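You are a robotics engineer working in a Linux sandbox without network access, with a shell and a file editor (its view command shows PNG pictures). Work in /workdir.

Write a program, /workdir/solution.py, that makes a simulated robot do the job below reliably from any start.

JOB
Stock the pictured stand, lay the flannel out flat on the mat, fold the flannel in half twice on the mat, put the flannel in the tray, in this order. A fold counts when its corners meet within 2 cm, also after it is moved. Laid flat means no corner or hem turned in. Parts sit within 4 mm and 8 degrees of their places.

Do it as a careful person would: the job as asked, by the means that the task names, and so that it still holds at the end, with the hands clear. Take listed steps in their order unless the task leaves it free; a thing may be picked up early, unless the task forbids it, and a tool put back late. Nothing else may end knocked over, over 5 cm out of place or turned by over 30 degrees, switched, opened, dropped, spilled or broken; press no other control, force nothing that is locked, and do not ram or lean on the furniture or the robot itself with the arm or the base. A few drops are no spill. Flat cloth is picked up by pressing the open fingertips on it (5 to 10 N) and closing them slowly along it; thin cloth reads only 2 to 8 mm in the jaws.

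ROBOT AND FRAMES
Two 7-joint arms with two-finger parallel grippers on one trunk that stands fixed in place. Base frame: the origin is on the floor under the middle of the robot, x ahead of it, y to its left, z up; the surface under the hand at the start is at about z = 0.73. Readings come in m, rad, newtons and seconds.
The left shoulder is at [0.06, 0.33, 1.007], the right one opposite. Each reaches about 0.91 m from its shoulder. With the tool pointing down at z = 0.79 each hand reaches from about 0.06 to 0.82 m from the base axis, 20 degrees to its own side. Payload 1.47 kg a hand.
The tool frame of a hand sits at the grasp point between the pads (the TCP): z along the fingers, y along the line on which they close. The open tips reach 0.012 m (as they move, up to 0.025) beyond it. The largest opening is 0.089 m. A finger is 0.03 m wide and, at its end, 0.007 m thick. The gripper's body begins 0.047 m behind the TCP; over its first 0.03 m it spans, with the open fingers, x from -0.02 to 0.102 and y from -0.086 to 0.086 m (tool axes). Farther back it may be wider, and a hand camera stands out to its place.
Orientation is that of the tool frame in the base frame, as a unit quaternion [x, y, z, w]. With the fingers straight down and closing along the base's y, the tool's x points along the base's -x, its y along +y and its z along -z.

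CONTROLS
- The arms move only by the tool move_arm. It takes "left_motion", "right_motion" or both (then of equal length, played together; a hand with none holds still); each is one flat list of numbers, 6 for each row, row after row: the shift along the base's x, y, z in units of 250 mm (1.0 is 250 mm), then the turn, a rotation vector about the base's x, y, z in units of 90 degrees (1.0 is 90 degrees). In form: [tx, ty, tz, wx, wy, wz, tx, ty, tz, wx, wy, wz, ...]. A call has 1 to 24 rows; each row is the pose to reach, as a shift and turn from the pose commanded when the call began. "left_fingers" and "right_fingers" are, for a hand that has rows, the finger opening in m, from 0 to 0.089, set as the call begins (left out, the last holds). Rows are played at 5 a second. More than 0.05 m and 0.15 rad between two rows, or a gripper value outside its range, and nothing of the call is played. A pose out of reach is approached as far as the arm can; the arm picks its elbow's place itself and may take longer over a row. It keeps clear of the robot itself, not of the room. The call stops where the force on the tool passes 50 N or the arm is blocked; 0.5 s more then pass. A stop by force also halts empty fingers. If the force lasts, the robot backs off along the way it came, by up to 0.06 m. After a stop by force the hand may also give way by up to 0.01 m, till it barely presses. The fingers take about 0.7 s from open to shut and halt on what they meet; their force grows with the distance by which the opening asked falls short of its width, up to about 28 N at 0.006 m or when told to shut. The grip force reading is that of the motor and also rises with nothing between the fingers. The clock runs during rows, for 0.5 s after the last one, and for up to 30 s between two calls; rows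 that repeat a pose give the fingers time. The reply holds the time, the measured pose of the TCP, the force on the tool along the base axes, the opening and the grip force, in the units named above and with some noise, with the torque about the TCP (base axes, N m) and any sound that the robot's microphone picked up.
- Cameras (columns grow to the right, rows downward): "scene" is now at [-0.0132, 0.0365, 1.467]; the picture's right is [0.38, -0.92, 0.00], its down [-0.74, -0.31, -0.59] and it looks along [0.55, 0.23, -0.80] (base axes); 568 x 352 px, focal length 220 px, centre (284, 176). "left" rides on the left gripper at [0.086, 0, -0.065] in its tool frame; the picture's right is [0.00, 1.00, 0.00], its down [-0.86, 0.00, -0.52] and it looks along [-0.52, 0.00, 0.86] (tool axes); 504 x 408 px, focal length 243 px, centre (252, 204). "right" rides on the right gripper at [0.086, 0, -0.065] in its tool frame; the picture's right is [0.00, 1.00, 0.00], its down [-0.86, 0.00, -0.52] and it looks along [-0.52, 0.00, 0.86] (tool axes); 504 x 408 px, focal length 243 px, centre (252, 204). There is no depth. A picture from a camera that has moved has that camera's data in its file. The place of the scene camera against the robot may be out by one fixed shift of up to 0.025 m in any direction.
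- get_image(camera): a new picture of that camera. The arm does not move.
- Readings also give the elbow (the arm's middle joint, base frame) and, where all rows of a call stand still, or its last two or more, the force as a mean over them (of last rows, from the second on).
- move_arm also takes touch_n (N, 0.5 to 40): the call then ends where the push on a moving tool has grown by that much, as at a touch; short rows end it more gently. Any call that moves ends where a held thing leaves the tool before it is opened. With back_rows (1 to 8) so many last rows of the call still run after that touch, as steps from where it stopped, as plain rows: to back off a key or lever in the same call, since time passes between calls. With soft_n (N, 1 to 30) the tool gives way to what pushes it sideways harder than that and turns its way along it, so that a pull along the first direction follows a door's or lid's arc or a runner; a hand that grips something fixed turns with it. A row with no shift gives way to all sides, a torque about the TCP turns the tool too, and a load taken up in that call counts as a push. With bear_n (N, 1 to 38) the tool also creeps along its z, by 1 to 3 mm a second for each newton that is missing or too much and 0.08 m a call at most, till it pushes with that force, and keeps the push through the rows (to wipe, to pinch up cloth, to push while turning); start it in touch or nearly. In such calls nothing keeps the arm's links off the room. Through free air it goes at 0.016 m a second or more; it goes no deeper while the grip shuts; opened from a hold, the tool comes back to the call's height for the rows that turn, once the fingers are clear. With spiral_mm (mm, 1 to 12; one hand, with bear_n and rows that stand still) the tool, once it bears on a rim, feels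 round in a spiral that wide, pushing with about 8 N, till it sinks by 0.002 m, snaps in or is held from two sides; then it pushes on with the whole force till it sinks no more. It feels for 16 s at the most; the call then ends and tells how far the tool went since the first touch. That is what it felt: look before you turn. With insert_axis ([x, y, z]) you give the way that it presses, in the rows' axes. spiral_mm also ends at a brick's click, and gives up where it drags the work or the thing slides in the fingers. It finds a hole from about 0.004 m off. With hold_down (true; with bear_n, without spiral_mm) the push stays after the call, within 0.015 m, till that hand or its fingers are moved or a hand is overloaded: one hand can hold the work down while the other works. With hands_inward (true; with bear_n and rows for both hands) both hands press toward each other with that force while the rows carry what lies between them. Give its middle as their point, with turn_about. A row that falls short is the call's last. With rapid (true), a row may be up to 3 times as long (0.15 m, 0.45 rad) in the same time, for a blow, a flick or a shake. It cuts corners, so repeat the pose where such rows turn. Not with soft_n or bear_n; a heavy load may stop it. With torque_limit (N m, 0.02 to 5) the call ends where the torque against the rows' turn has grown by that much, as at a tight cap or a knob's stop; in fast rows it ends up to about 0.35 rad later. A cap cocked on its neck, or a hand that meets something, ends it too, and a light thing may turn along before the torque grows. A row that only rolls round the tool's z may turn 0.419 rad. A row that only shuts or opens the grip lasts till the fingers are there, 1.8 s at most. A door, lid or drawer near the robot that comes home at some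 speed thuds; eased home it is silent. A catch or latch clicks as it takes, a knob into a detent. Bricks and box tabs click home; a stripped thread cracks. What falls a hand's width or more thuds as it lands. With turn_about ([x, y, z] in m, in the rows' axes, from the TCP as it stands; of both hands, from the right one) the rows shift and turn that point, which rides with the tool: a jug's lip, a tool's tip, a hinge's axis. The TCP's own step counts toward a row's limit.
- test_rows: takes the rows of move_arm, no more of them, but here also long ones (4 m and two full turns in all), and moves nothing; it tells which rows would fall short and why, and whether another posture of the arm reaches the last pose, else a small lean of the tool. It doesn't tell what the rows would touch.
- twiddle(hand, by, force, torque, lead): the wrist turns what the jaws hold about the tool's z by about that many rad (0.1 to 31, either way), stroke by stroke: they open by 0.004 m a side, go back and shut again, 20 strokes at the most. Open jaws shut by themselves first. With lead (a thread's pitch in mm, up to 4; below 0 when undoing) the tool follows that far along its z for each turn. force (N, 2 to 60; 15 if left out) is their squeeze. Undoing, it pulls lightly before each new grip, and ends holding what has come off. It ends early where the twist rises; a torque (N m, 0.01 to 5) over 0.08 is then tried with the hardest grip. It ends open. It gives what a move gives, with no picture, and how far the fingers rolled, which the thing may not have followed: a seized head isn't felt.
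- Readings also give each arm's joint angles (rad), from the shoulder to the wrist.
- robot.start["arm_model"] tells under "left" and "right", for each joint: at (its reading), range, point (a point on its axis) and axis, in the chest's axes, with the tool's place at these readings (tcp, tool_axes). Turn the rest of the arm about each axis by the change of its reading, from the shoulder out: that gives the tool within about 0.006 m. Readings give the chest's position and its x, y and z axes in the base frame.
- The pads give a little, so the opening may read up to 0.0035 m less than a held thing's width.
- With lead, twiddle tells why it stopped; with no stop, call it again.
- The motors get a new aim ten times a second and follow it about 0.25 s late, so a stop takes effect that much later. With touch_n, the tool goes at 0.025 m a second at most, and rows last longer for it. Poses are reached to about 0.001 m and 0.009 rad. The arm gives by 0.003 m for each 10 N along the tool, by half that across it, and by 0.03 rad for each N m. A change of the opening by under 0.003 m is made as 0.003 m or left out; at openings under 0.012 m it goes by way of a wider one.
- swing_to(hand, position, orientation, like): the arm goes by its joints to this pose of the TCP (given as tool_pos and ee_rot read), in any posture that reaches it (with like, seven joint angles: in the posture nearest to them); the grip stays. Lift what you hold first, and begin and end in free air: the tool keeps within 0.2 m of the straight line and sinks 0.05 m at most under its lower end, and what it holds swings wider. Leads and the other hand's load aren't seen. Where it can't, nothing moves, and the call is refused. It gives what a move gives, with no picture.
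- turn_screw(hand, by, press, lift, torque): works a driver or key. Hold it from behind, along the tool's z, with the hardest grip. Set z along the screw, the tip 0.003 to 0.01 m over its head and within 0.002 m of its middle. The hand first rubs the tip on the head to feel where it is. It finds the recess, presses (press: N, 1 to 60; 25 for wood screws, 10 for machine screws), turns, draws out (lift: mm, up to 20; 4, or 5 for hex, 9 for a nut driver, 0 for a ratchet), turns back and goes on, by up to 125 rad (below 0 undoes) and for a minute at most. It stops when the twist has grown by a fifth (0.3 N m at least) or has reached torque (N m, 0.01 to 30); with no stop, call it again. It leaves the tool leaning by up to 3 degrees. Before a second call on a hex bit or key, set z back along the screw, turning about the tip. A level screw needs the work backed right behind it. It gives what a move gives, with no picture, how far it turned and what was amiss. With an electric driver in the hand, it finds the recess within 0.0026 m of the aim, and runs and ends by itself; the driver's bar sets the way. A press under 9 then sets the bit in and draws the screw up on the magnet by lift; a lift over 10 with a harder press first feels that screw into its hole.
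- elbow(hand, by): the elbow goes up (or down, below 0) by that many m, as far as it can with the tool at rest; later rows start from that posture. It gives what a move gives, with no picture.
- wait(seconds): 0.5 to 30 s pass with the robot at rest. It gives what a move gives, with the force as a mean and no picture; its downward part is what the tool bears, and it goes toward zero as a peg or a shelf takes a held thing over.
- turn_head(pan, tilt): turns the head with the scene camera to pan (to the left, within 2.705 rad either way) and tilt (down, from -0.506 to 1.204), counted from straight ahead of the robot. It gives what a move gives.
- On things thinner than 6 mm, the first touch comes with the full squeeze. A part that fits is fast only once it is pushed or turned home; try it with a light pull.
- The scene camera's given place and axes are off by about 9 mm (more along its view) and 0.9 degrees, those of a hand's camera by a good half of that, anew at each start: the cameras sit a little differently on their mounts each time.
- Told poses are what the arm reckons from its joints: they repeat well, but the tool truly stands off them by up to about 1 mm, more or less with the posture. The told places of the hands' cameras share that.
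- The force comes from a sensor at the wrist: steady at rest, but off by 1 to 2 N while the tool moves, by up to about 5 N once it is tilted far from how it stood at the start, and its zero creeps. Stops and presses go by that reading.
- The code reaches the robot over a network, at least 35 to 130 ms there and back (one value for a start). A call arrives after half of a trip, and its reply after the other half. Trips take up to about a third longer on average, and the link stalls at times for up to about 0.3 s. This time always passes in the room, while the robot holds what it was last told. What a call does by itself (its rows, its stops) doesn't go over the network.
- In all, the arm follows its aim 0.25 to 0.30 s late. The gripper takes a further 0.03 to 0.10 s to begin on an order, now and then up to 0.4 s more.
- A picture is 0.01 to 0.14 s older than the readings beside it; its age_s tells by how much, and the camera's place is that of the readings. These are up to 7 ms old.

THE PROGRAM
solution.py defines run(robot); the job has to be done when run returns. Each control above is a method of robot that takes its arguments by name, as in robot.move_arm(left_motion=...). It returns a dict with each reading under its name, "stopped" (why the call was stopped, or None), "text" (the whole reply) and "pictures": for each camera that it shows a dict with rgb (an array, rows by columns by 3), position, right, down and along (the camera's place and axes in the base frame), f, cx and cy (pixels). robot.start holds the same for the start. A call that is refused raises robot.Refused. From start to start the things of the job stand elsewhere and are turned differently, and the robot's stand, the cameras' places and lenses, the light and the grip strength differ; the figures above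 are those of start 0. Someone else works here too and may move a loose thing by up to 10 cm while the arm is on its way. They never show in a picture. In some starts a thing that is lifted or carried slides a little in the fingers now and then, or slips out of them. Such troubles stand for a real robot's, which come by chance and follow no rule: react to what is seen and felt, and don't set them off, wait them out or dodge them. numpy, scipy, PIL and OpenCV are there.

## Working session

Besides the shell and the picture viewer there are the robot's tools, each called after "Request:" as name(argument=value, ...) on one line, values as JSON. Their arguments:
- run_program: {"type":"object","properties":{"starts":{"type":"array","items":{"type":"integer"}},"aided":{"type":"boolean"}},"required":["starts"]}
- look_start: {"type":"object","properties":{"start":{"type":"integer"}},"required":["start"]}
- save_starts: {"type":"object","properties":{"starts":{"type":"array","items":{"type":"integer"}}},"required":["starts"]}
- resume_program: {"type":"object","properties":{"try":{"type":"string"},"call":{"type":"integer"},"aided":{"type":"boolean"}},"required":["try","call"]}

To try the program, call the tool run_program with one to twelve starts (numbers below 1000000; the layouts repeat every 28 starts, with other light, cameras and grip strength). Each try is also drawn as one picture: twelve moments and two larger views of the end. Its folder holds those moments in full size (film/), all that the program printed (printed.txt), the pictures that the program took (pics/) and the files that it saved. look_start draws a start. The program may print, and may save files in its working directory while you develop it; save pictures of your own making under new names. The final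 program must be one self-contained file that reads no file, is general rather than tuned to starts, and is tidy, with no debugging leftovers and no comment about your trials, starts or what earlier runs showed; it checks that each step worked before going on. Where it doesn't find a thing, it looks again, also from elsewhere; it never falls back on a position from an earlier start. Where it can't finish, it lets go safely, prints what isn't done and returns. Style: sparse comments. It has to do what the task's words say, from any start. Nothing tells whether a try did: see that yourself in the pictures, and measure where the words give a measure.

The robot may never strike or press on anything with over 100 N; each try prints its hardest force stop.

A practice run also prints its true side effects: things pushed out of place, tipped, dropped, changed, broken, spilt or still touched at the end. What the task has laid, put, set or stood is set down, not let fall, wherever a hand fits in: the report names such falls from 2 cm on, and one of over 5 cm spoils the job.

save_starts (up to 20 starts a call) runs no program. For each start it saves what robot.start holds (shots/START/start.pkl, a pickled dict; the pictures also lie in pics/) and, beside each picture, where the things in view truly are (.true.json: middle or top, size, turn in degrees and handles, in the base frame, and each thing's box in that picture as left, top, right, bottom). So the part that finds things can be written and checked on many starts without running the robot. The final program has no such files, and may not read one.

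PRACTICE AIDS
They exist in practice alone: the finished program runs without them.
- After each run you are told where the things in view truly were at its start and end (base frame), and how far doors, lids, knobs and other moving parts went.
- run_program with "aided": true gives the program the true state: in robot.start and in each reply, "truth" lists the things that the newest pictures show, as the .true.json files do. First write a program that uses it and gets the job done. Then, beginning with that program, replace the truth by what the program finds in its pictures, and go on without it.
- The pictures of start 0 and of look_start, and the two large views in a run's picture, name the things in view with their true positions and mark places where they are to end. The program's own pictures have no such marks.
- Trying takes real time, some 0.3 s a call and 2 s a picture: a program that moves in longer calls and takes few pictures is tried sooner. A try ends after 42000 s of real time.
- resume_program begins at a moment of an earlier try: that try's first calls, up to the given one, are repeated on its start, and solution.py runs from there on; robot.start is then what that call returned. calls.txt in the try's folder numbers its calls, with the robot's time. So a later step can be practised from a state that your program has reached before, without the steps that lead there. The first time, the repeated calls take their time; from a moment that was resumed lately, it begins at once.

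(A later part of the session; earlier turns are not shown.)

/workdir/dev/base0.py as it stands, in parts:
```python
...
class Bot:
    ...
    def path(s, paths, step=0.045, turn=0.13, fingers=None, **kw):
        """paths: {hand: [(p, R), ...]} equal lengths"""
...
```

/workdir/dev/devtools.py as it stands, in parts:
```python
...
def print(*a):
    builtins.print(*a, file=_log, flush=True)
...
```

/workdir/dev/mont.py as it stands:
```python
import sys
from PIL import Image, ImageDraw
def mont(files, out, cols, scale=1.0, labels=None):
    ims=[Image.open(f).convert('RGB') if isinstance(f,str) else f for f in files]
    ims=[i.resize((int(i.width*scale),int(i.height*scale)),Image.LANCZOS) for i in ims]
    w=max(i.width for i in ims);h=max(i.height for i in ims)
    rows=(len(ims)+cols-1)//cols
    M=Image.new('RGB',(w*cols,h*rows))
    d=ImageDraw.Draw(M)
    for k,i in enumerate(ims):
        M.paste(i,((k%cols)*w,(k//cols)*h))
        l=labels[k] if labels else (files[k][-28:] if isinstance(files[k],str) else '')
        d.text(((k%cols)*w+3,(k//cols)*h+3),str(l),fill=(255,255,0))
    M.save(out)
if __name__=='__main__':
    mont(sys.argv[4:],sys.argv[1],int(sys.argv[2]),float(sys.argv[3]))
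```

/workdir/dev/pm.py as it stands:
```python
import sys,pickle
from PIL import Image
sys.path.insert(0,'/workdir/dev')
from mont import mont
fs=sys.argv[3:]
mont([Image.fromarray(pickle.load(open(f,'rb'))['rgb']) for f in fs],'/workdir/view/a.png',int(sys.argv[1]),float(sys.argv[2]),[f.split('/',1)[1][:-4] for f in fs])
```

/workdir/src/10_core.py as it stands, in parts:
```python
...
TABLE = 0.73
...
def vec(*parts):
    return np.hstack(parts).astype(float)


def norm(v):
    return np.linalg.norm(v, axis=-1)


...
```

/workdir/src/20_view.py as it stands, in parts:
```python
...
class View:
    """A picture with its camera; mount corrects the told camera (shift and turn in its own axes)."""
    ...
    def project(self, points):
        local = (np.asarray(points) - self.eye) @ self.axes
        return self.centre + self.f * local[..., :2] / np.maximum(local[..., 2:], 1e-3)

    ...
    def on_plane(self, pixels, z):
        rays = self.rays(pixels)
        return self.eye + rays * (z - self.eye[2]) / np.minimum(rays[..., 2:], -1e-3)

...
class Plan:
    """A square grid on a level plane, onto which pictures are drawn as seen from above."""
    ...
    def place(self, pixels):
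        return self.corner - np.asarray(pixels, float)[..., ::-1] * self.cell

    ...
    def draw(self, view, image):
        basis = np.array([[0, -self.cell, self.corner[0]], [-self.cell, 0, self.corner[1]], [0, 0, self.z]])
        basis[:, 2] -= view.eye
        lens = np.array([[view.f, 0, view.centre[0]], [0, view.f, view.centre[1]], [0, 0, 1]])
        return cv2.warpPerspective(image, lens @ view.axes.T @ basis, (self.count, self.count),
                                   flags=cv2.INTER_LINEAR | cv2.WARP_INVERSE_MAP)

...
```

View /workdir/view/a.png

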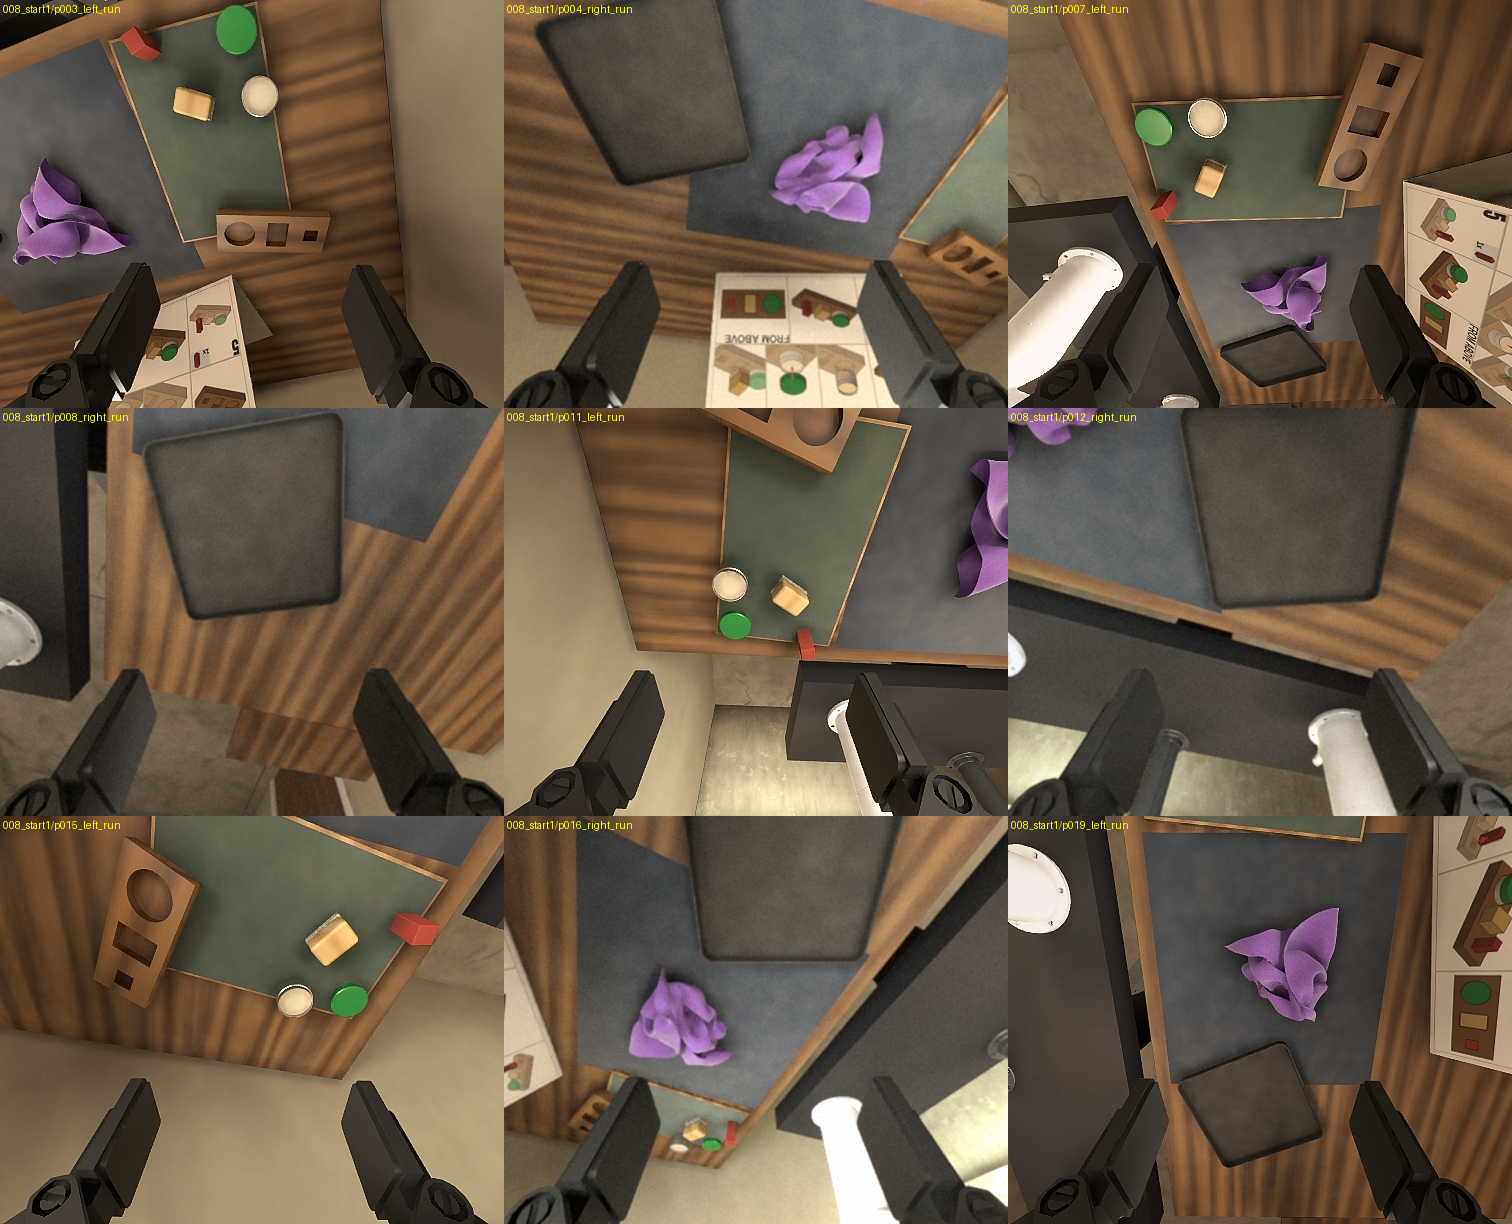

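```bash
cd /workdir && python3 dev/pm.py 4 1.0 runs/008_start1/p02* runs/008_start1/p03* runs/008_start1/p04* runs/008_start7/p02[13]*
```

```text
(no output)
```

View /workdir/view/a.png

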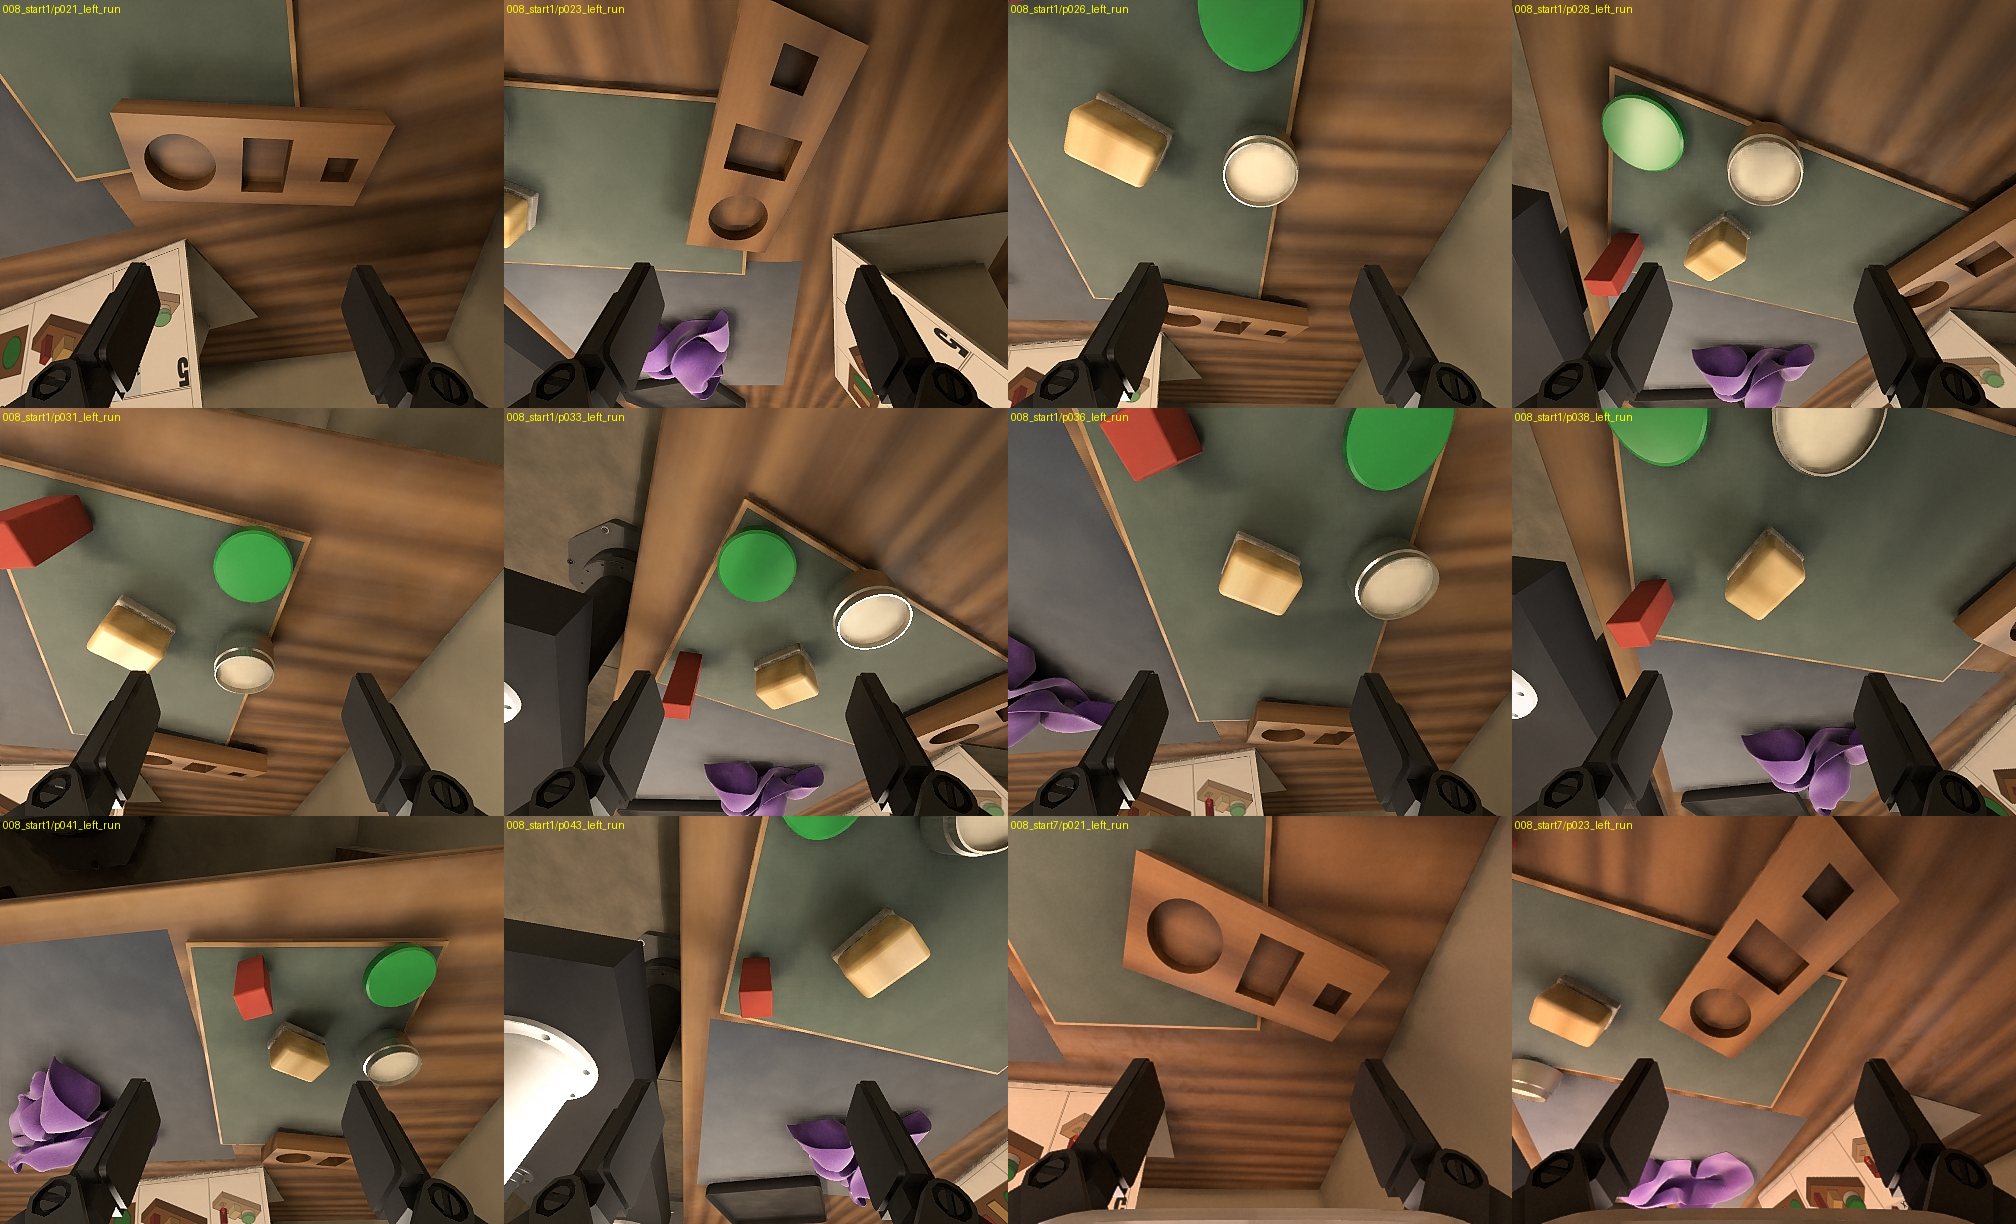

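```bash
cd /workdir && cat > dev/lib.py <<'E'
"""Loads src/*.py into this namespace for offline work."""
import glob, pickle, sys, time
for _f in sorted(glob.glob('/workdir/src/*.py')):
    exec(compile(open(_f).read(), _f, 'exec'))
np.set_printoptions(precision=4, suppress=True, linewidth=200)
from PIL import Image
sys.path.insert(0, '/workdir/dev')
from mont import mont
def load(pattern):
    return [dict(pickle.load(open(f, 'rb')), file=f) for f in sorted(glob.glob(pattern))]
def show(ims, cols, scale=1.0, labels=None, out='/workdir/view/a.png'):
    mont([Image.fromarray(np.ascontiguousarray(i)) for i in ims], out, cols, scale, labels or [''] * len(ims))
E
cat > /tmp/cal.py <<'E'
exec(open('/workdir/dev/lib.py').read())
def texture(plan, view):
    grey = np.log(plan.draw(view, view.rgb.astype(np.float32).mean(2)) + 12)
    fine = cv2.GaussianBlur(grey, (0, 0), 1.0) - cv2.GaussianBlur(grey, (0, 0), 6)
    fine /= np.sqrt(cv2.GaussianBlur(fine ** 2, (0, 0), 8)) + 0.015
    return np.clip(128 + 50 * fine, 0, 255).astype(np.uint8)

def calibrate(pictures, middle, verbose=False):
    mount = np.zeros(6)
    plan = Plan(middle, 0.7, 0.0016)
    for scale in (0.003, 0.001):
        views = [View(p, mount) for p in pictures]
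        flats = [texture(plan, v) for v in views]
        seen = [ndimage.binary_erosion(plan.seen(v), iterations=12) for v in views]
        links = []
        for a, b in itertools.combinations(range(len(views)), 2):
            here = cv2.goodFeaturesToTrack(np.minimum(flats[a], 255), 150, 0.02, 12, mask=(seen[a] & seen[b]).astype(np.uint8), blockSize=9)
            if here is None: continue
            there, ok, _ = cv2.calcOpticalFlowPyrLK(flats[a], flats[b], here, None, winSize=(25, 25), maxLevel=2 if scale > 0.002 else 1)
            keep = []
            for p, q in zip(here[:, 0], there[:, 0]):
                keep.append(np.corrcoef(cv2.getRectSubPix(flats[a], (25, 25), p).ravel(), cv2.getRectSubPix(flats[b], (25, 25), q).ravel())[0, 1] > 0.6 if norm(p - q) < 15 else False)
            pix = [views[k].project(np.c_[plan.place(pts[keep, 0]), np.full(sum(keep), TABLE)]) for k, pts in ((a, here), (b, there))]
            links.append((a, b, *pix))
        def misfit(m):
            vs = [View(p, m) for p in pictures]
            out = []
            for a, b, pa, pb in links:
                d0 = vs[a].on_plane(pa, TABLE) - vs[b].on_plane(pb, TABLE)
                d1 = vs[a].on_plane(pa, TABLE + .01) - vs[b].on_plane(pb, TABLE + .01)
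                out.append(np.where((norm(d0) < norm(d1))[:, None], d0, d1)[:, :2].ravel() / scale)
            return np.concatenate(out + [m / vec([.01] * 3, [.02] * 3)])
        r = least_squares(misfit, mount, loss='cauchy', x_scale=0.005)
        mount = r.x
        e = np.abs(r.fun[:-6]) * scale
        if verbose: print([len(l[2]) for l in links], 'med %.2f mm' % (1000 * np.median(e)), 'in', (e < .001).sum() // 2, mount * 1000)
    return mount
M = {}
for s in (1,4,7,10,13,15,22,27):
    for h, mid in (('left', (0.45, 0.5)), ('right', (0.45, 0.0))):
        P = load('runs/008_start%d/p*_%s_*.pkl' % (s, h))
        t = time.time()
        print(s, h, P[0]['f']); M[s, h] = calibrate(P[:4], mid, True)
        if h == 'left': print('   all:'); M[s, 'all'] = calibrate(P[:8], mid, True)
pickle.dump(M, open('/tmp/mounts.pkl', 'wb'))
E
time python3 /tmp/cal.py | cut -c1-220 | sed 's/\[[0-9, ]*\] //'
```

```text
1 left 243.3
med 0.86 mm in 270 [  2.9759  -7.4316  -0.7966  -6.3717 -17.0898  16.0061]
med 0.84 mm in 292 [  2.4829  -5.6454  -4.1603  -4.8152 -13.1721   7.7632]
   all:
med 0.84 mm in 527 [ 1.1325 -4.7352 -3.4999 -1.848  -5.1676 -8.3098]
med 0.91 mm in 553 [ 0.9702 -4.649  -3.3725 -1.8517 -4.6503 -8.5123]
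1 right 243.3
med 0.96 mm in 252 [-1.0795 -0.1908  6.531   0.4584 -1.8232  4.141 ]
med 0.89 mm in 270 [-0.8848 -0.0365  6.5929  1.0275 -1.1499  1.9724]
4 left 243.3
med 1.59 mm in 141 [  5.3617  -5.8947  13.6519  -5.2092 -14.5743  16.4639]
med 1.05 mm in 234 [  4.976   -0.8259   2.3751  -2.8603 -12.6121  14.2365]
   all:
med 1.47 mm in 340 [ 3.3559  0.3761  1.7588  0.6172 -5.4921  2.7326]
med 1.31 mm in 412 [ 3.353   1.6352  1.4901  2.2852 -4.8273  1.3549]
4 right 243.3
med 0.63 mm in 280 [-6.4593 -1.945   6.214   7.4591  9.9777  1.1638]
med 0.65 mm in 266 [-6.7941 -1.7811  6.0702  7.7508 10.5316  1.7386]
7 left 243.3
med 1.14 mm in 289 [ 1.0285  0.708  15.2603  4.6167 -0.3852  3.8159]
med 0.83 mm in 329 [ 1.5916  4.726   3.4938  4.1842 -1.6931  4.7687]
   all:
med 1.07 mm in 553 [ 1.848   5.4799 -1.0775  3.312  -0.5827 -0.1014]
med 0.92 mm in 612 [ 1.1789  6.2471 -0.7373  4.6359  1.2178 -0.8516]
7 right 243.3
med 0.63 mm in 397 [-2.5566 -1.1335  3.0134 -3.1374  6.4201 -6.0423]
med 0.63 mm in 409 [-2.5996 -1.1022  2.5039 -3.3512  7.0042 -7.1539]
10 left 243.3
med 1.35 mm in 120 [  2.0207  -9.2761  19.114  -13.724   -6.5725   3.0812]
med 1.00 mm in 170 [  1.7701  -5.9344   9.0924 -13.5335  -5.8479   3.282 ]
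   all:
med 1.22 mm in 361 [  2.8105  -3.5421   0.8029 -12.7241  -8.4267   4.7243]
med 1.08 mm in 385 [  2.0888  -3.6666   0.7153 -13.5386  -6.2813   3.507 ]
10 right 243.3
med 0.82 mm in 260 [-3.2401  0.7254 18.9596  1.8694 -7.9546 -2.0158]
med 0.77 mm in 267 [-3.4234  1.1483 18.8118  2.4846 -8.2204 -0.9096]
13 left 243.3
med 1.16 mm in 265 [  4.7082  -3.7082  -3.2416 -13.7256  -6.1434   7.496 ]
med 0.96 mm in 306 [  4.2224  -1.6839  -5.3522 -11.0538  -2.1858  -1.0319]
   all:
med 1.26 mm in 464 [  3.6177  -1.8026  -5.2901 -10.1497   1.5631  -8.2423]
med 1.04 mm in 578 [ 3.523  -0.6122 -5.9391 -8.9131  1.8021 -8.3644]
13 right 243.3
med 0.44 mm in 404 [-1.8847  1.538   4.5993  6.07    0.2719  1.6042]
med 0.43 mm in 407 [-1.654   1.4638  4.5454  5.6697 -0.452   1.6026]
15 left 243.3
med 1.42 mm in 212 [ 2.2471 -3.9539 12.6743 -8.7575 -2.5193 13.4832]
med 1.17 mm in 244 [ 2.7922 -0.9106  9.1937 -5.9293 -5.7018 19.2917]
   all:
med 1.29 mm in 442 [ 2.1959  1.3194  3.9604 -3.2589  2.1203  0.9484]
med 1.05 mm in 561 [ 1.7323  2.9569  3.4928 -1.3737  3.1194  1.0439]
15 right 243.3
med 0.61 mm in 414 [  0.1174   0.691  -11.5132  -5.2197   0.5858  11.3379]
med 0.60 mm in 435 [ -0.1402   0.7292 -11.7489  -5.3654   1.1833  11.6404]
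22 left 243.3
med 1.32 mm in 177 [  5.2361  -3.7347   6.639  -13.6948  -4.2914   5.1035]
med 0.92 mm in 230 [  4.7134  -0.4374   2.3088 -10.4767  -0.2035  -3.1434]
   all:
med 1.39 mm in 361 [  3.2657  -0.7784  -1.7583 -11.7482   5.8954 -11.1531]
med 1.15 mm in 438 [  3.0473   0.854   -1.9214  -9.8968   6.4204 -11.4139]
22 right 243.3
med 1.01 mm in 196 [ 4.1421 -5.5531  9.6459 -0.2022  0.6426 -0.8507]
med 1.09 mm in 213 [ 3.6896 -5.2197  8.7651 -0.7666  1.5033  0.0659]
27 left 243.3
med 0.92 mm in 217 [ -3.1769  -1.6514  -1.6353   0.0669 -16.9883  15.6785]
med 0.92 mm in 249 [ -3.3838  -1.5612  -0.9008   0.1811 -15.7605  12.9564]
   all:
med 1.17 mm in 351 [-4.9734 -2.3525 -0.4836 -0.5409 -7.9174  0.4633]
med 1.21 mm in 402 [-4.4522 -1.7128 -0.5027  0.2928 -9.2033  0.3782]
27 right 243.3
med 0.63 mm in 276 [-1.6395 -0.5374 15.7423 -9.8561 13.6622 -1.2378]
med 0.61 mm in 274 [ -1.8457  -0.5131  15.1849 -10.8381  13.7324   0.2036]
real	0m20.854s
user	0m21.919s
sys	0m1.082s
```

```bash
cd /workdir && cat start0/pics/000_left.json; python3 - <<'E'
import pickle,glob
for s in range(0,28,3):
    st=pickle.load(open(f'shots/{s}/start.pkl','rb'))
    print(s,[(k,p['f'],p['cx'],p['cy'],p['rgb'].shape) for k,p in st['pictures'].items()])
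E
cat > /tmp/cal2.py <<'E'
exec(open('/workdir/dev/lib.py').read())
src=open('/tmp/cal.py').read()
exec(src[src.index('def texture'):src.index('def calibrate')])
class V2(View):
    def __init__(s,p,m):
        View.__init__(s,p,m[:6]); s.f=s.f*(1+m[6]); s.k=m[7]
    def rays(s,pixels):
        flat=(np.asarray(pixels,float)-s.centre)/s.f
        flat=flat*(1+s.k*(flat**2).sum(-1,keepdims=True))
        return np.concatenate([flat, np.ones(flat.shape[:-1] + (1,))], -1) @ s.axes.T
def calibrate(pictures, middle, prior):
    mount = np.zeros(8)
    plan = Plan(middle, 0.7, 0.0016)
    for scale in (0.002, 0.0007):
        views = [View(p, mount[:6]) for p in pictures]
        flats = [texture(plan, v) for v in views]
        seen = [ndimage.binary_erosion(plan.seen(v), iterations=12) for v in views]
        links = []
        for a, b in itertools.combinations(range(len(views)), 2):
            here = cv2.goodFeaturesToTrack(np.minimum(flats[a], 255), 150, 0.02, 12, mask=(seen[a] & seen[b]).astype(np.uint8), blockSize=9)
            if here is None: continue
            there, ok, _ = cv2.calcOpticalFlowPyrLK(flats[a], flats[b], here, None, winSize=(25, 25), maxLevel=2 if scale > 0.001 else 1)
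            keep = []; W=[]
            for p, q in zip(here[:, 0], there[:, 0]):
                A,B=[cv2.getRectSubPix(flats[k], (25, 25), r).astype(float) for k,r in((a,p),(b,q))] if norm(p - q) < 15 else (None,None)
                keep.append(A is not None and np.corrcoef(A.ravel(),B.ravel())[0, 1] > 0.6)
                if keep[-1]:
                    gA=np.stack(np.gradient(cv2.GaussianBlur(A,(0,0),1)),-1).reshape(-1,2);gB=np.stack(np.gradient(cv2.GaussianBlur(B,(0,0),1)),-1).reshape(-1,2)
                    S=gA.T@gB;S=S+S.T;w,v=np.linalg.eigh(S);W.append((v*np.sqrt(np.maximum(w,0)/w.max())).T)
            if not W: continue
            pix = [views[k].project(np.c_[plan.place(pts[keep, 0]), np.full(sum(keep), TABLE)]) for k, pts in ((a, here), (b, there))]
            links.append((a, b, *pix, np.array(W)))
        def misfit(m):
            vs = [V2(p, m) for p in pictures]
            out = []
            for a, b, pa, pb, W in links:
                d0 = np.einsum('nij,nj->ni',W,(vs[a].on_plane(pa, TABLE) - vs[b].on_plane(pb, TABLE))[:,:2])
                d1 = np.einsum('nij,nj->ni',W,(vs[a].on_plane(pa, TABLE + .01) - vs[b].on_plane(pb, TABLE + .01))[:,:2])
                out.append(np.where((norm(d0) < norm(d1))[:, None], d0, d1).ravel() / scale)
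            return np.concatenate(out + [np.repeat(m / prior/10,100)])
        r = least_squares(misfit, mount, loss='cauchy', x_scale=0.005)
        mount = r.x
        e = norm(r.fun[:-800].reshape(-1,2)) * scale
    print('med %.2f mm' % (1000 * np.median(e)), 'in', (e < .0007).sum() ,len(e), (mount * 1000).round(1))
    return mount
for s in (1,4,7,10):
    for h, mid in (('left', (0.45, 0.5)), ('right', (0.45, 0.0))):
        P = load('runs/008_start%d/p*_%s_*.pkl' % (s, h))
        print(s, h)
        calibrate(P[:8], mid, vec([.01]*3,[.02]*3,1e-5,1e-5));calibrate(P[:8], mid, vec([.01]*3,[.02]*3,.05,.05))
E
python3 /tmp/cal2.py
```

```text
{"position": [0.2771, 0.527, 1.1577], "right": [-0.0047, 1.0, -0.0], "down": [0.855, 0.004, 0.5186], "along": [0.5186, 0.0024, -0.855], "f": 243.3, "cx": 252.0, "cy": 204.0, "age_s": 0.037}0 [('scene', 219.8, 284.0, 176.0, (352, 568, 3)), ('right', 243.3, 252.0, 204.0, (408, 504, 3)), ('left', 243.3, 252.0, 204.0, (408, 504, 3))]
3 [('scene', 226.9, 284.0, 176.0, (352, 568, 3)), ('right', 243.3, 252.0, 204.0, (408, 504, 3)), ('left', 243.3, 252.0, 204.0, (408, 504, 3))]
6 [('scene', 276.6, 284.0, 176.0, (352, 568, 3)), ('right', 243.3, 252.0, 204.0, (408, 504, 3)), ('left', 243.3, 252.0, 204.0, (408, 504, 3))]
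9 [('scene', 278.2, 284.0, 176.0, (352, 568, 3)), ('right', 243.3, 252.0, 204.0, (408, 504, 3)), ('left', 243.3, 252.0, 204.0, (408, 504, 3))]
12 [('scene', 226.7, 284.0, 176.0, (352, 568, 3)), ('right', 243.3, 252.0, 204.0, (408, 504, 3)), ('left', 243.3, 252.0, 204.0, (408, 504, 3))]
15 [('scene', 273.5, 284.0, 176.0, (352, 568, 3)), ('right', 243.3, 252.0, 204.0, (408, 504, 3)), ('left', 243.3, 252.0, 204.0, (408, 504, 3))]
18 [('scene', 210.9, 284.0, 176.0, (352, 568, 3)), ('right', 243.3, 252.0, 204.0, (408, 504, 3)), ('left', 243.3, 252.0, 204.0, (408, 504, 3))]
21 [('scene', 268.2, 284.0, 176.0, (352, 568, 3)), ('right', 243.3, 252.0, 204.0, (408, 504, 3)), ('left', 243.3, 252.0, 204.0, (408, 504, 3))]
24 [('scene', 209.8, 284.0, 176.0, (352, 568, 3)), ('right', 243.3, 252.0, 204.0, (408, 504, 3)), ('left', 243.3, 252.0, 204.0, (408, 504, 3))]
27 [('scene', 234.6, 284.0, 176.0, (352, 568, 3)), ('right', 243.3, 252.0, 204.0, (408, 504, 3)), ('left', 243.3, 252.0, 204.0, (408, 504, 3))]
1 left
med 1.13 mm in 357 1047 [ 0.9 -4.5 -3.4 -1.8 -4.5 -8.5  0.  -0. ]
med 1.15 mm in 348 1042 [ 0.9 -4.6 -4.6 -2.  -4.4 -8.6  2.3 -1.9]
1 right
med 1.00 mm in 169 488 [-1.4 -0.7  6.4 -0.5 -0.1  2.6  0.  -0. ]
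med 1.03 mm in 163 513 [-0.9 -0.7  3.2  0.1 -2.4  4.4  8.8 -7.1]
4 left
med 1.51 mm in 219 942 [ 3.2  1.7  1.3  2.1 -4.4  1.1  0.  -0. ]
med 1.42 mm in 247 935 [ 3.2  1.8 -0.6  2.5 -4.5  1.4  3.6 -5.2]
4 right
med 0.77 mm in 181 396 [-6.7 -1.7  5.3  7.4 11.1  0.   0.  -0. ]
med 0.74 mm in 192 404 [-6.4 -2.2  1.6  7.1  9.1  1.9 12.7 -3.9]
7 left
med 1.16 mm in 318 1148 [ 1.   6.2 -0.5  4.6  1.6 -0.9  0.  -0. ]
med 1.14 mm in 321 1167 [ 1.2  5.9 -2.7  3.8  1.3 -1.1  5.5  0.5]
7 right
med 0.79 mm in 257 599 [-3.2 -1.8  3.1 -3.8  9.3 -9.1  0.   0. ]
med 0.79 mm in 255 597 [-2.5 -2.2  3.4 -5.3  6.2 -6.3  1.3  4.8]
10 left
med 1.36 mm in 241 788 [  1.8  -3.7   0.9 -13.7  -5.7   3.8   0.    0. ]
med 1.38 mm in 259 810 [  2.   -4.   -1.6 -14.5  -6.1   3.8   7.8  -0.6]
10 right
med 0.98 mm in 159 455 [-3.6  0.9 19.5  2.6 -8.3  0.2  0.  -0. ]
med 1.12 mm in 147 490 [ -3.4   4.    4.4  -1.6 -11.4   6.6  20.4  -0.7]
```

```bash
cd /workdir && cat > /tmp/cal3.py <<'E'
exec(open('/workdir/dev/lib.py').read())
src=open('/tmp/cal.py').read()
exec(src[src.index('def texture'):src.index('def calibrate')])
M=pickle.load(open('/tmp/mounts.pkl','rb'))
s=4
P=load('runs/008_start%d/p*_left_*.pkl' % s)
plan=Plan((0.45,0.5),0.7,0.0014)
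V=[View(p,M[s,'all']) for p in P[:4]]
F=[texture(plan,v) for v in V]
ims=[np.dstack([F[0],F[1],F[1]]),np.dstack([F[0],F[2],F[2]]),np.dstack([F[1],F[3],F[3]])]+[plan.draw(v,v.rgb) for v in V[:3]]
show(ims,3,1.3)
for p in P[:5]: print(p['age_s'],p['position'],p['state']['left_tool_pos'],p['state']['left_joint angles'])
E
python3 /tmp/cal3.py; head -12 runs/008_start4/trace.txt | cut -c1-300
```

```text
0.021 [0.3927 0.598  1.1303] [0.4648, 0.5754, 1.053] [-0.841, 0.073, 0.365, 1.696, -0.131, 1.489, 2.382]
0.04 [0.4657 0.6674 1.1103] [0.4544, 0.5817, 1.0452] [-0.864, -0.044, 0.288, 1.864, 0.012, 1.318, 0.864]
0.039 [0.5318 0.5746 1.0904] [0.4454, 0.5713, 1.0253] [-0.789, -0.084, 0.22, 1.963, 0.019, 1.258, -0.538]
0.048 [0.4796 0.4433 1.0597] [0.4601, 0.5333, 1.0037] [-0.644, -0.113, 0.208, 2.065, -0.079, 1.162, -1.765]
0.052 [0.4308 0.2422 1.1702] [0.4304, 0.175, 1.0859] [-1.065, -0.721, 1.127, 1.857, 0.386, 1.625, 1.545]
1 can_play<run test_rows  ['every row is in reach']
2 run move_arm t=2.1 {'left_fingers': 0.089, 'right_fingers': 0.089} | l [0.4648, 0.5754, 1.053] F[0.4, 0.51, 0.32] g0.089/0.0 J[-0.8, 0.1, 0.4, 1.7, -0.1, 1.5, 2.4] | r [0.4127, 0.0725, 1.0648] F[0.06, 0.3, 0.37] g0.089/0.0 J[0.7, 0.2, 0.2, 1.5, -0.0, 1.4, -2.5] 
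3 run get_image left 
4 run get_image right 
5 can_play<run test_rows  ['every row is in reach']
6 run move_arm t=5.8 {'left_fingers': 0.089, 'right_fingers': 0.089} | l [0.4544, 0.5817, 1.0452] F[0.09, 0.08, 0.12] g0.089/0.0 J[-0.9, -0.0, 0.3, 1.9, 0.0, 1.3, 0.9] | r [0.421, -0.1059, 1.0163] F[0.31, 0.22, 0.33] g0.089/0.0 J[0.5, -0.2, 0.0, 2.1, 0.1, 1.2, -1.4] 
7 run get_image left 
8 run get_image right 
9 can_play<run test_rows  ['every row is in reach']
10 run move_arm t=9.6 {'left_fingers': 0.089, 'right_fingers': 0.089} | l [0.4454, 0.5713, 1.0253] F[0.1, 0.22, -0.01] g0.089/0.0 J[-0.8, -0.1, 0.2, 2.0, 0.0, 1.3, -0.5] | r [0.375, -0.045, 0.9948] F[0.08, 0.2, 0.3] g0.089/0.1 J[0.4, -0.2, 0.3, 2.1, 0.1, 1.2, 0.3] 
11 run get_image left 
12 run get_image right 
```

View /workdir/view/a.png

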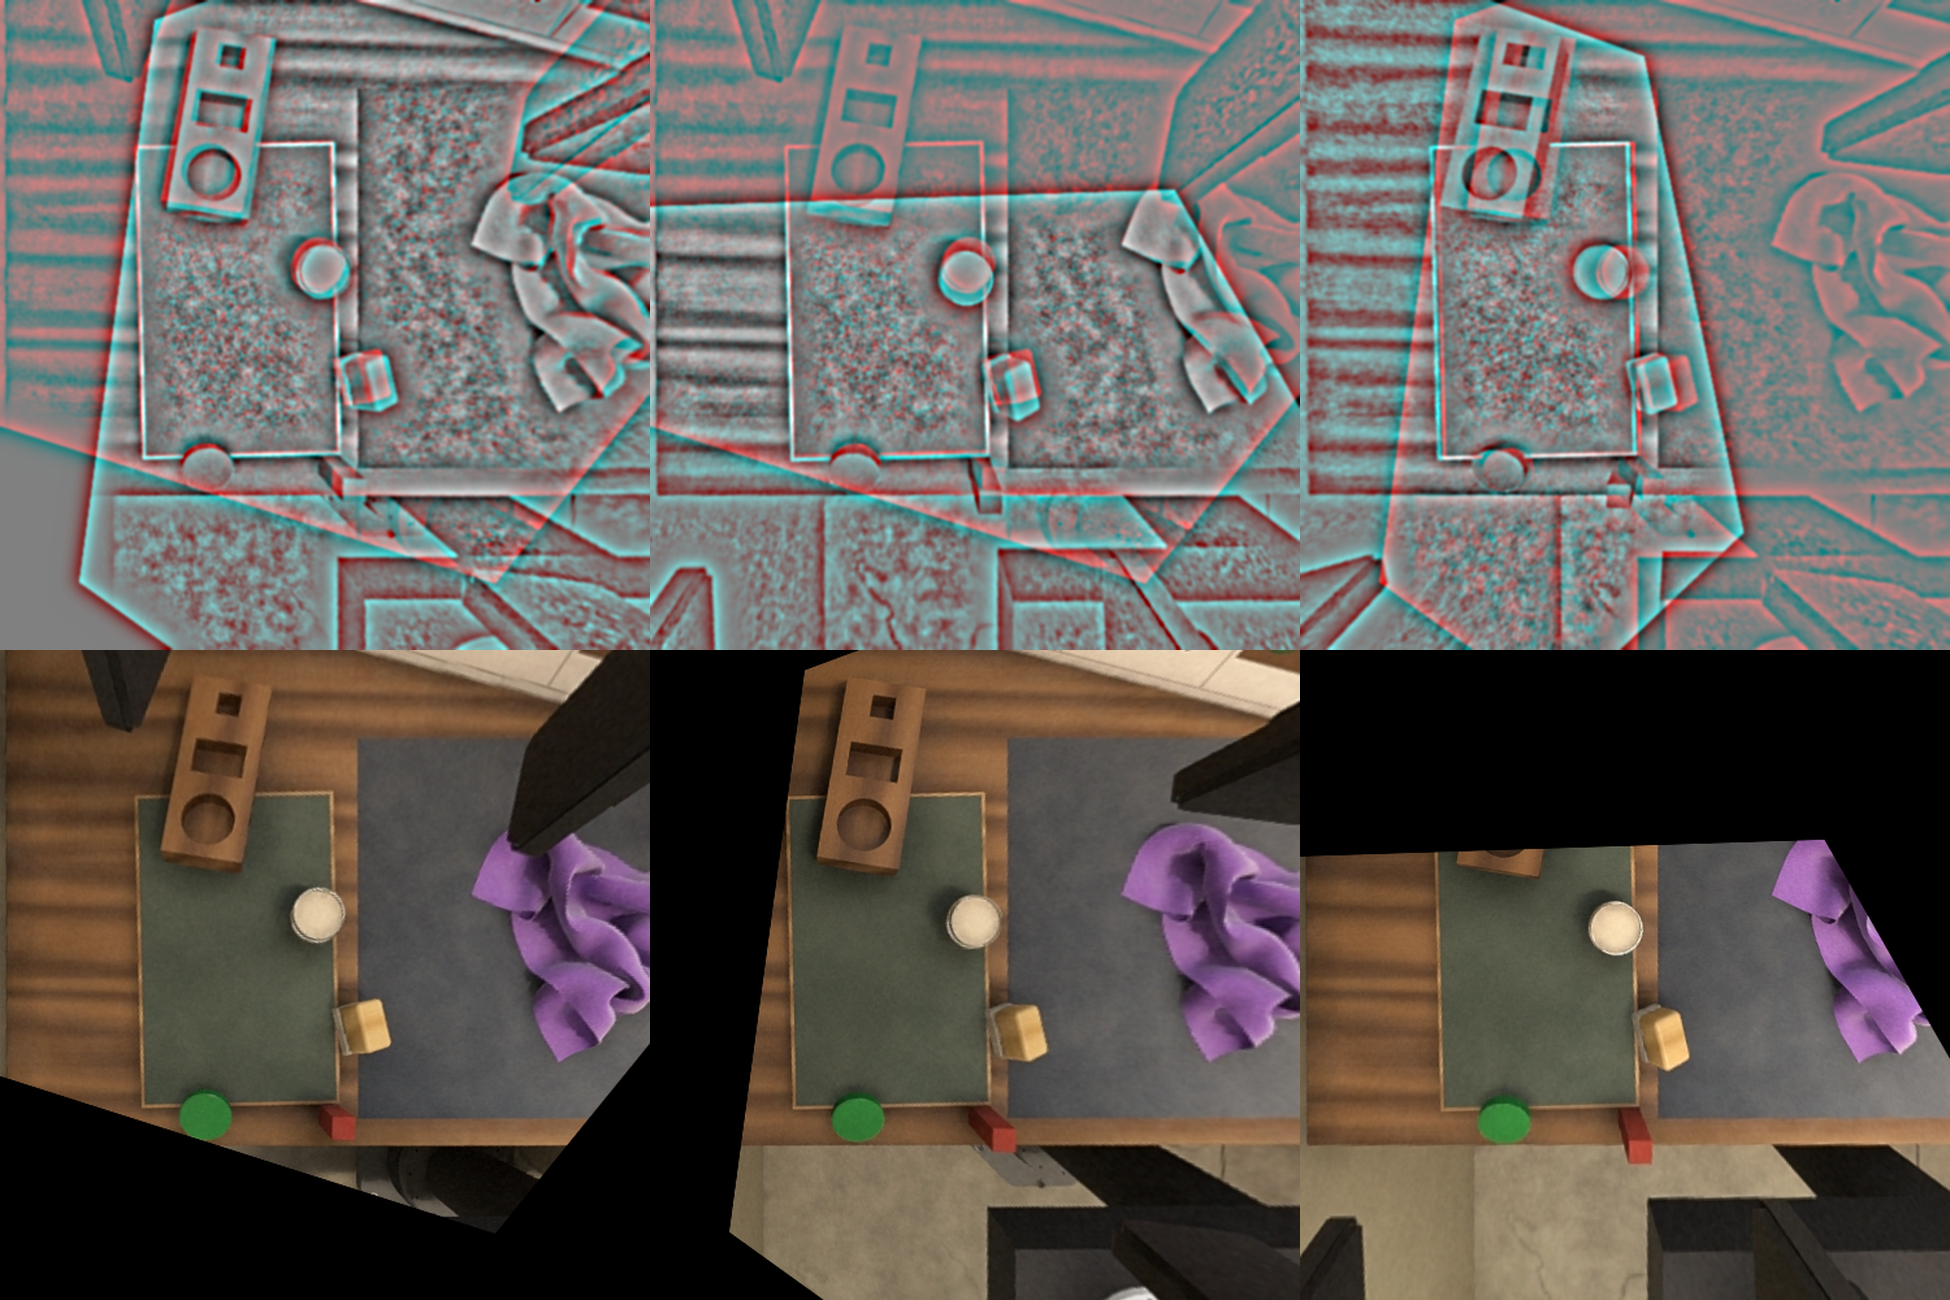

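```bash
cd /workdir && cat > /tmp/z.py <<'E'
exec(open('/workdir/dev/lib.py').read())
M=pickle.load(open('/tmp/mounts.pkl','rb'))
ims=[]
for s in (4,7,13):
    P=load('runs/008_start%d/p*_left_*.pkl' % s)[5:]
    for k,name in enumerate(('polishing stand','wax tin','wax tin lid','buffing block','rouge bar')):
        for p in P[2*k:2*k+2]:
            v=View(p,M[s,'all'])
            t=p['truth'].get(name)
            if not t or k==0: continue
            c=v.project(t['centre'])
            ims.append(cv2.resize(cv2.getRectSubPix(p['rgb'],(120,120),tuple(c)),(240,240),interpolation=cv2.INTER_CUBIC))
show(ims,8)
E
python3 /tmp/z.py
```

```text
(no output)
```

View /workdir/view/a.png

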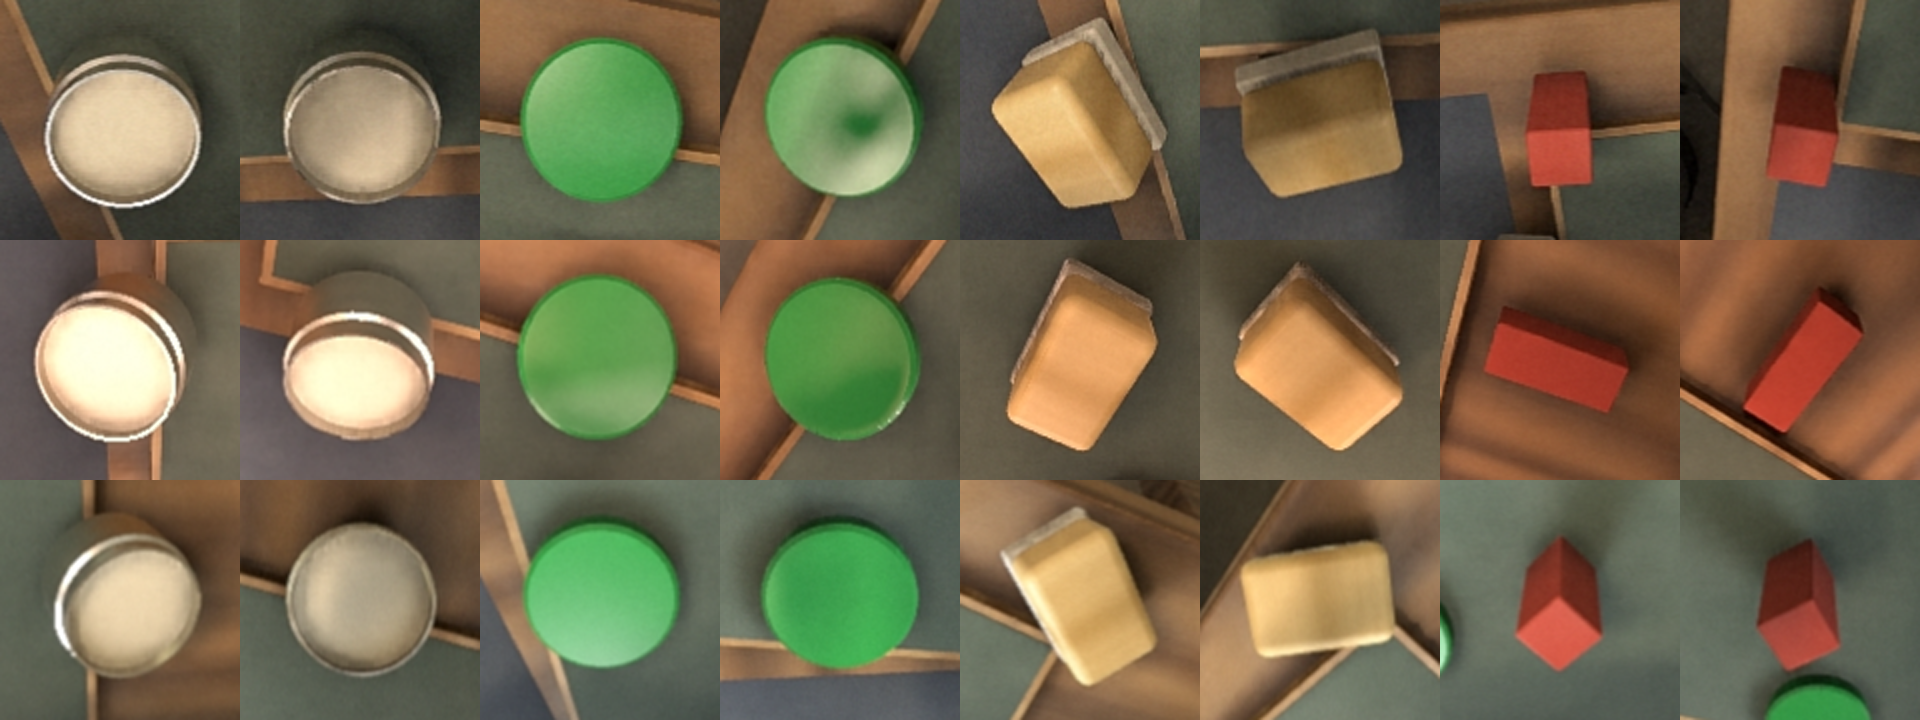

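```bash
cd /workdir && cat > /tmp/z2.py <<'E'
exec(open('/workdir/dev/lib.py').read())
M=pickle.load(open('/tmp/mounts.pkl','rb'))
ims=[]
for s in (7,10,13,15,22,27):
    P=load('runs/008_start%d/p*_left_*.pkl' % s)[5:]
    p=P[0];t=p['truth']['polishing stand'];print(s,t)
    v=View(p,M[s,'all'])
    z=t['centre'][2]+.011
    a=np.radians(t['yaw'])
    u,w=np.meshgrid(np.arange(-.105,.105,.00025),np.arange(-.05,.05,.00025))
    pts=np.dstack([t['centre'][0]+u*np.cos(a)-w*np.sin(a),t['centre'][1]+u*np.sin(a)+w*np.cos(a),0*u+z])
    q=v.project(pts).astype('f')
    im=cv2.remap(p['rgb'],q[...,0],q[...,1],cv2.INTER_CUBIC)
    for k in range(-10,11): cv2.line(im,(420+40*k,195),(420+40*k,205),(255,255,0))
    for k in range(-4,5): cv2.line(im,(415,200+40*k),(425,200+40*k),(255,255,0))
    ims.append(im)
show(ims,2)
E
python3 /tmp/z2.py
```

```text
7 {'name': 'polishing stand', 'centre': [0.51, 0.739, 0.751], 'size': [0.19, 0.08, 0.022], 'yaw': 68.0, 'tilt': 0, 'foot_top_z': [0.74, 0.762]}
10 {'name': 'polishing stand', 'centre': [0.65, 0.664, 0.751], 'size': [0.19, 0.08, 0.022], 'yaw': -51.0, 'tilt': 0, 'foot_top_z': [0.74, 0.762]}
13 {'name': 'polishing stand', 'centre': [0.549, 0.441, 0.751], 'size': [0.19, 0.08, 0.022], 'yaw': 107.0, 'tilt': 0, 'foot_top_z': [0.74, 0.762]}
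15 {'name': 'polishing stand', 'centre': [0.6, 0.54, 0.751], 'size': [0.19, 0.08, 0.022], 'yaw': 39.0, 'tilt': 0, 'foot_top_z': [0.74, 0.762]}
22 {'name': 'polishing stand', 'centre': [0.606, 0.518, 0.751], 'size': [0.19, 0.08, 0.022], 'yaw': -134.0, 'tilt': 0, 'foot_top_z': [0.74, 0.762]}
27 {'name': 'polishing stand', 'centre': [0.437, 0.444, 0.751], 'size': [0.19, 0.08, 0.022], 'yaw': -91.0, 'tilt': 0, 'foot_top_z': [0.74, 0.762]}
```

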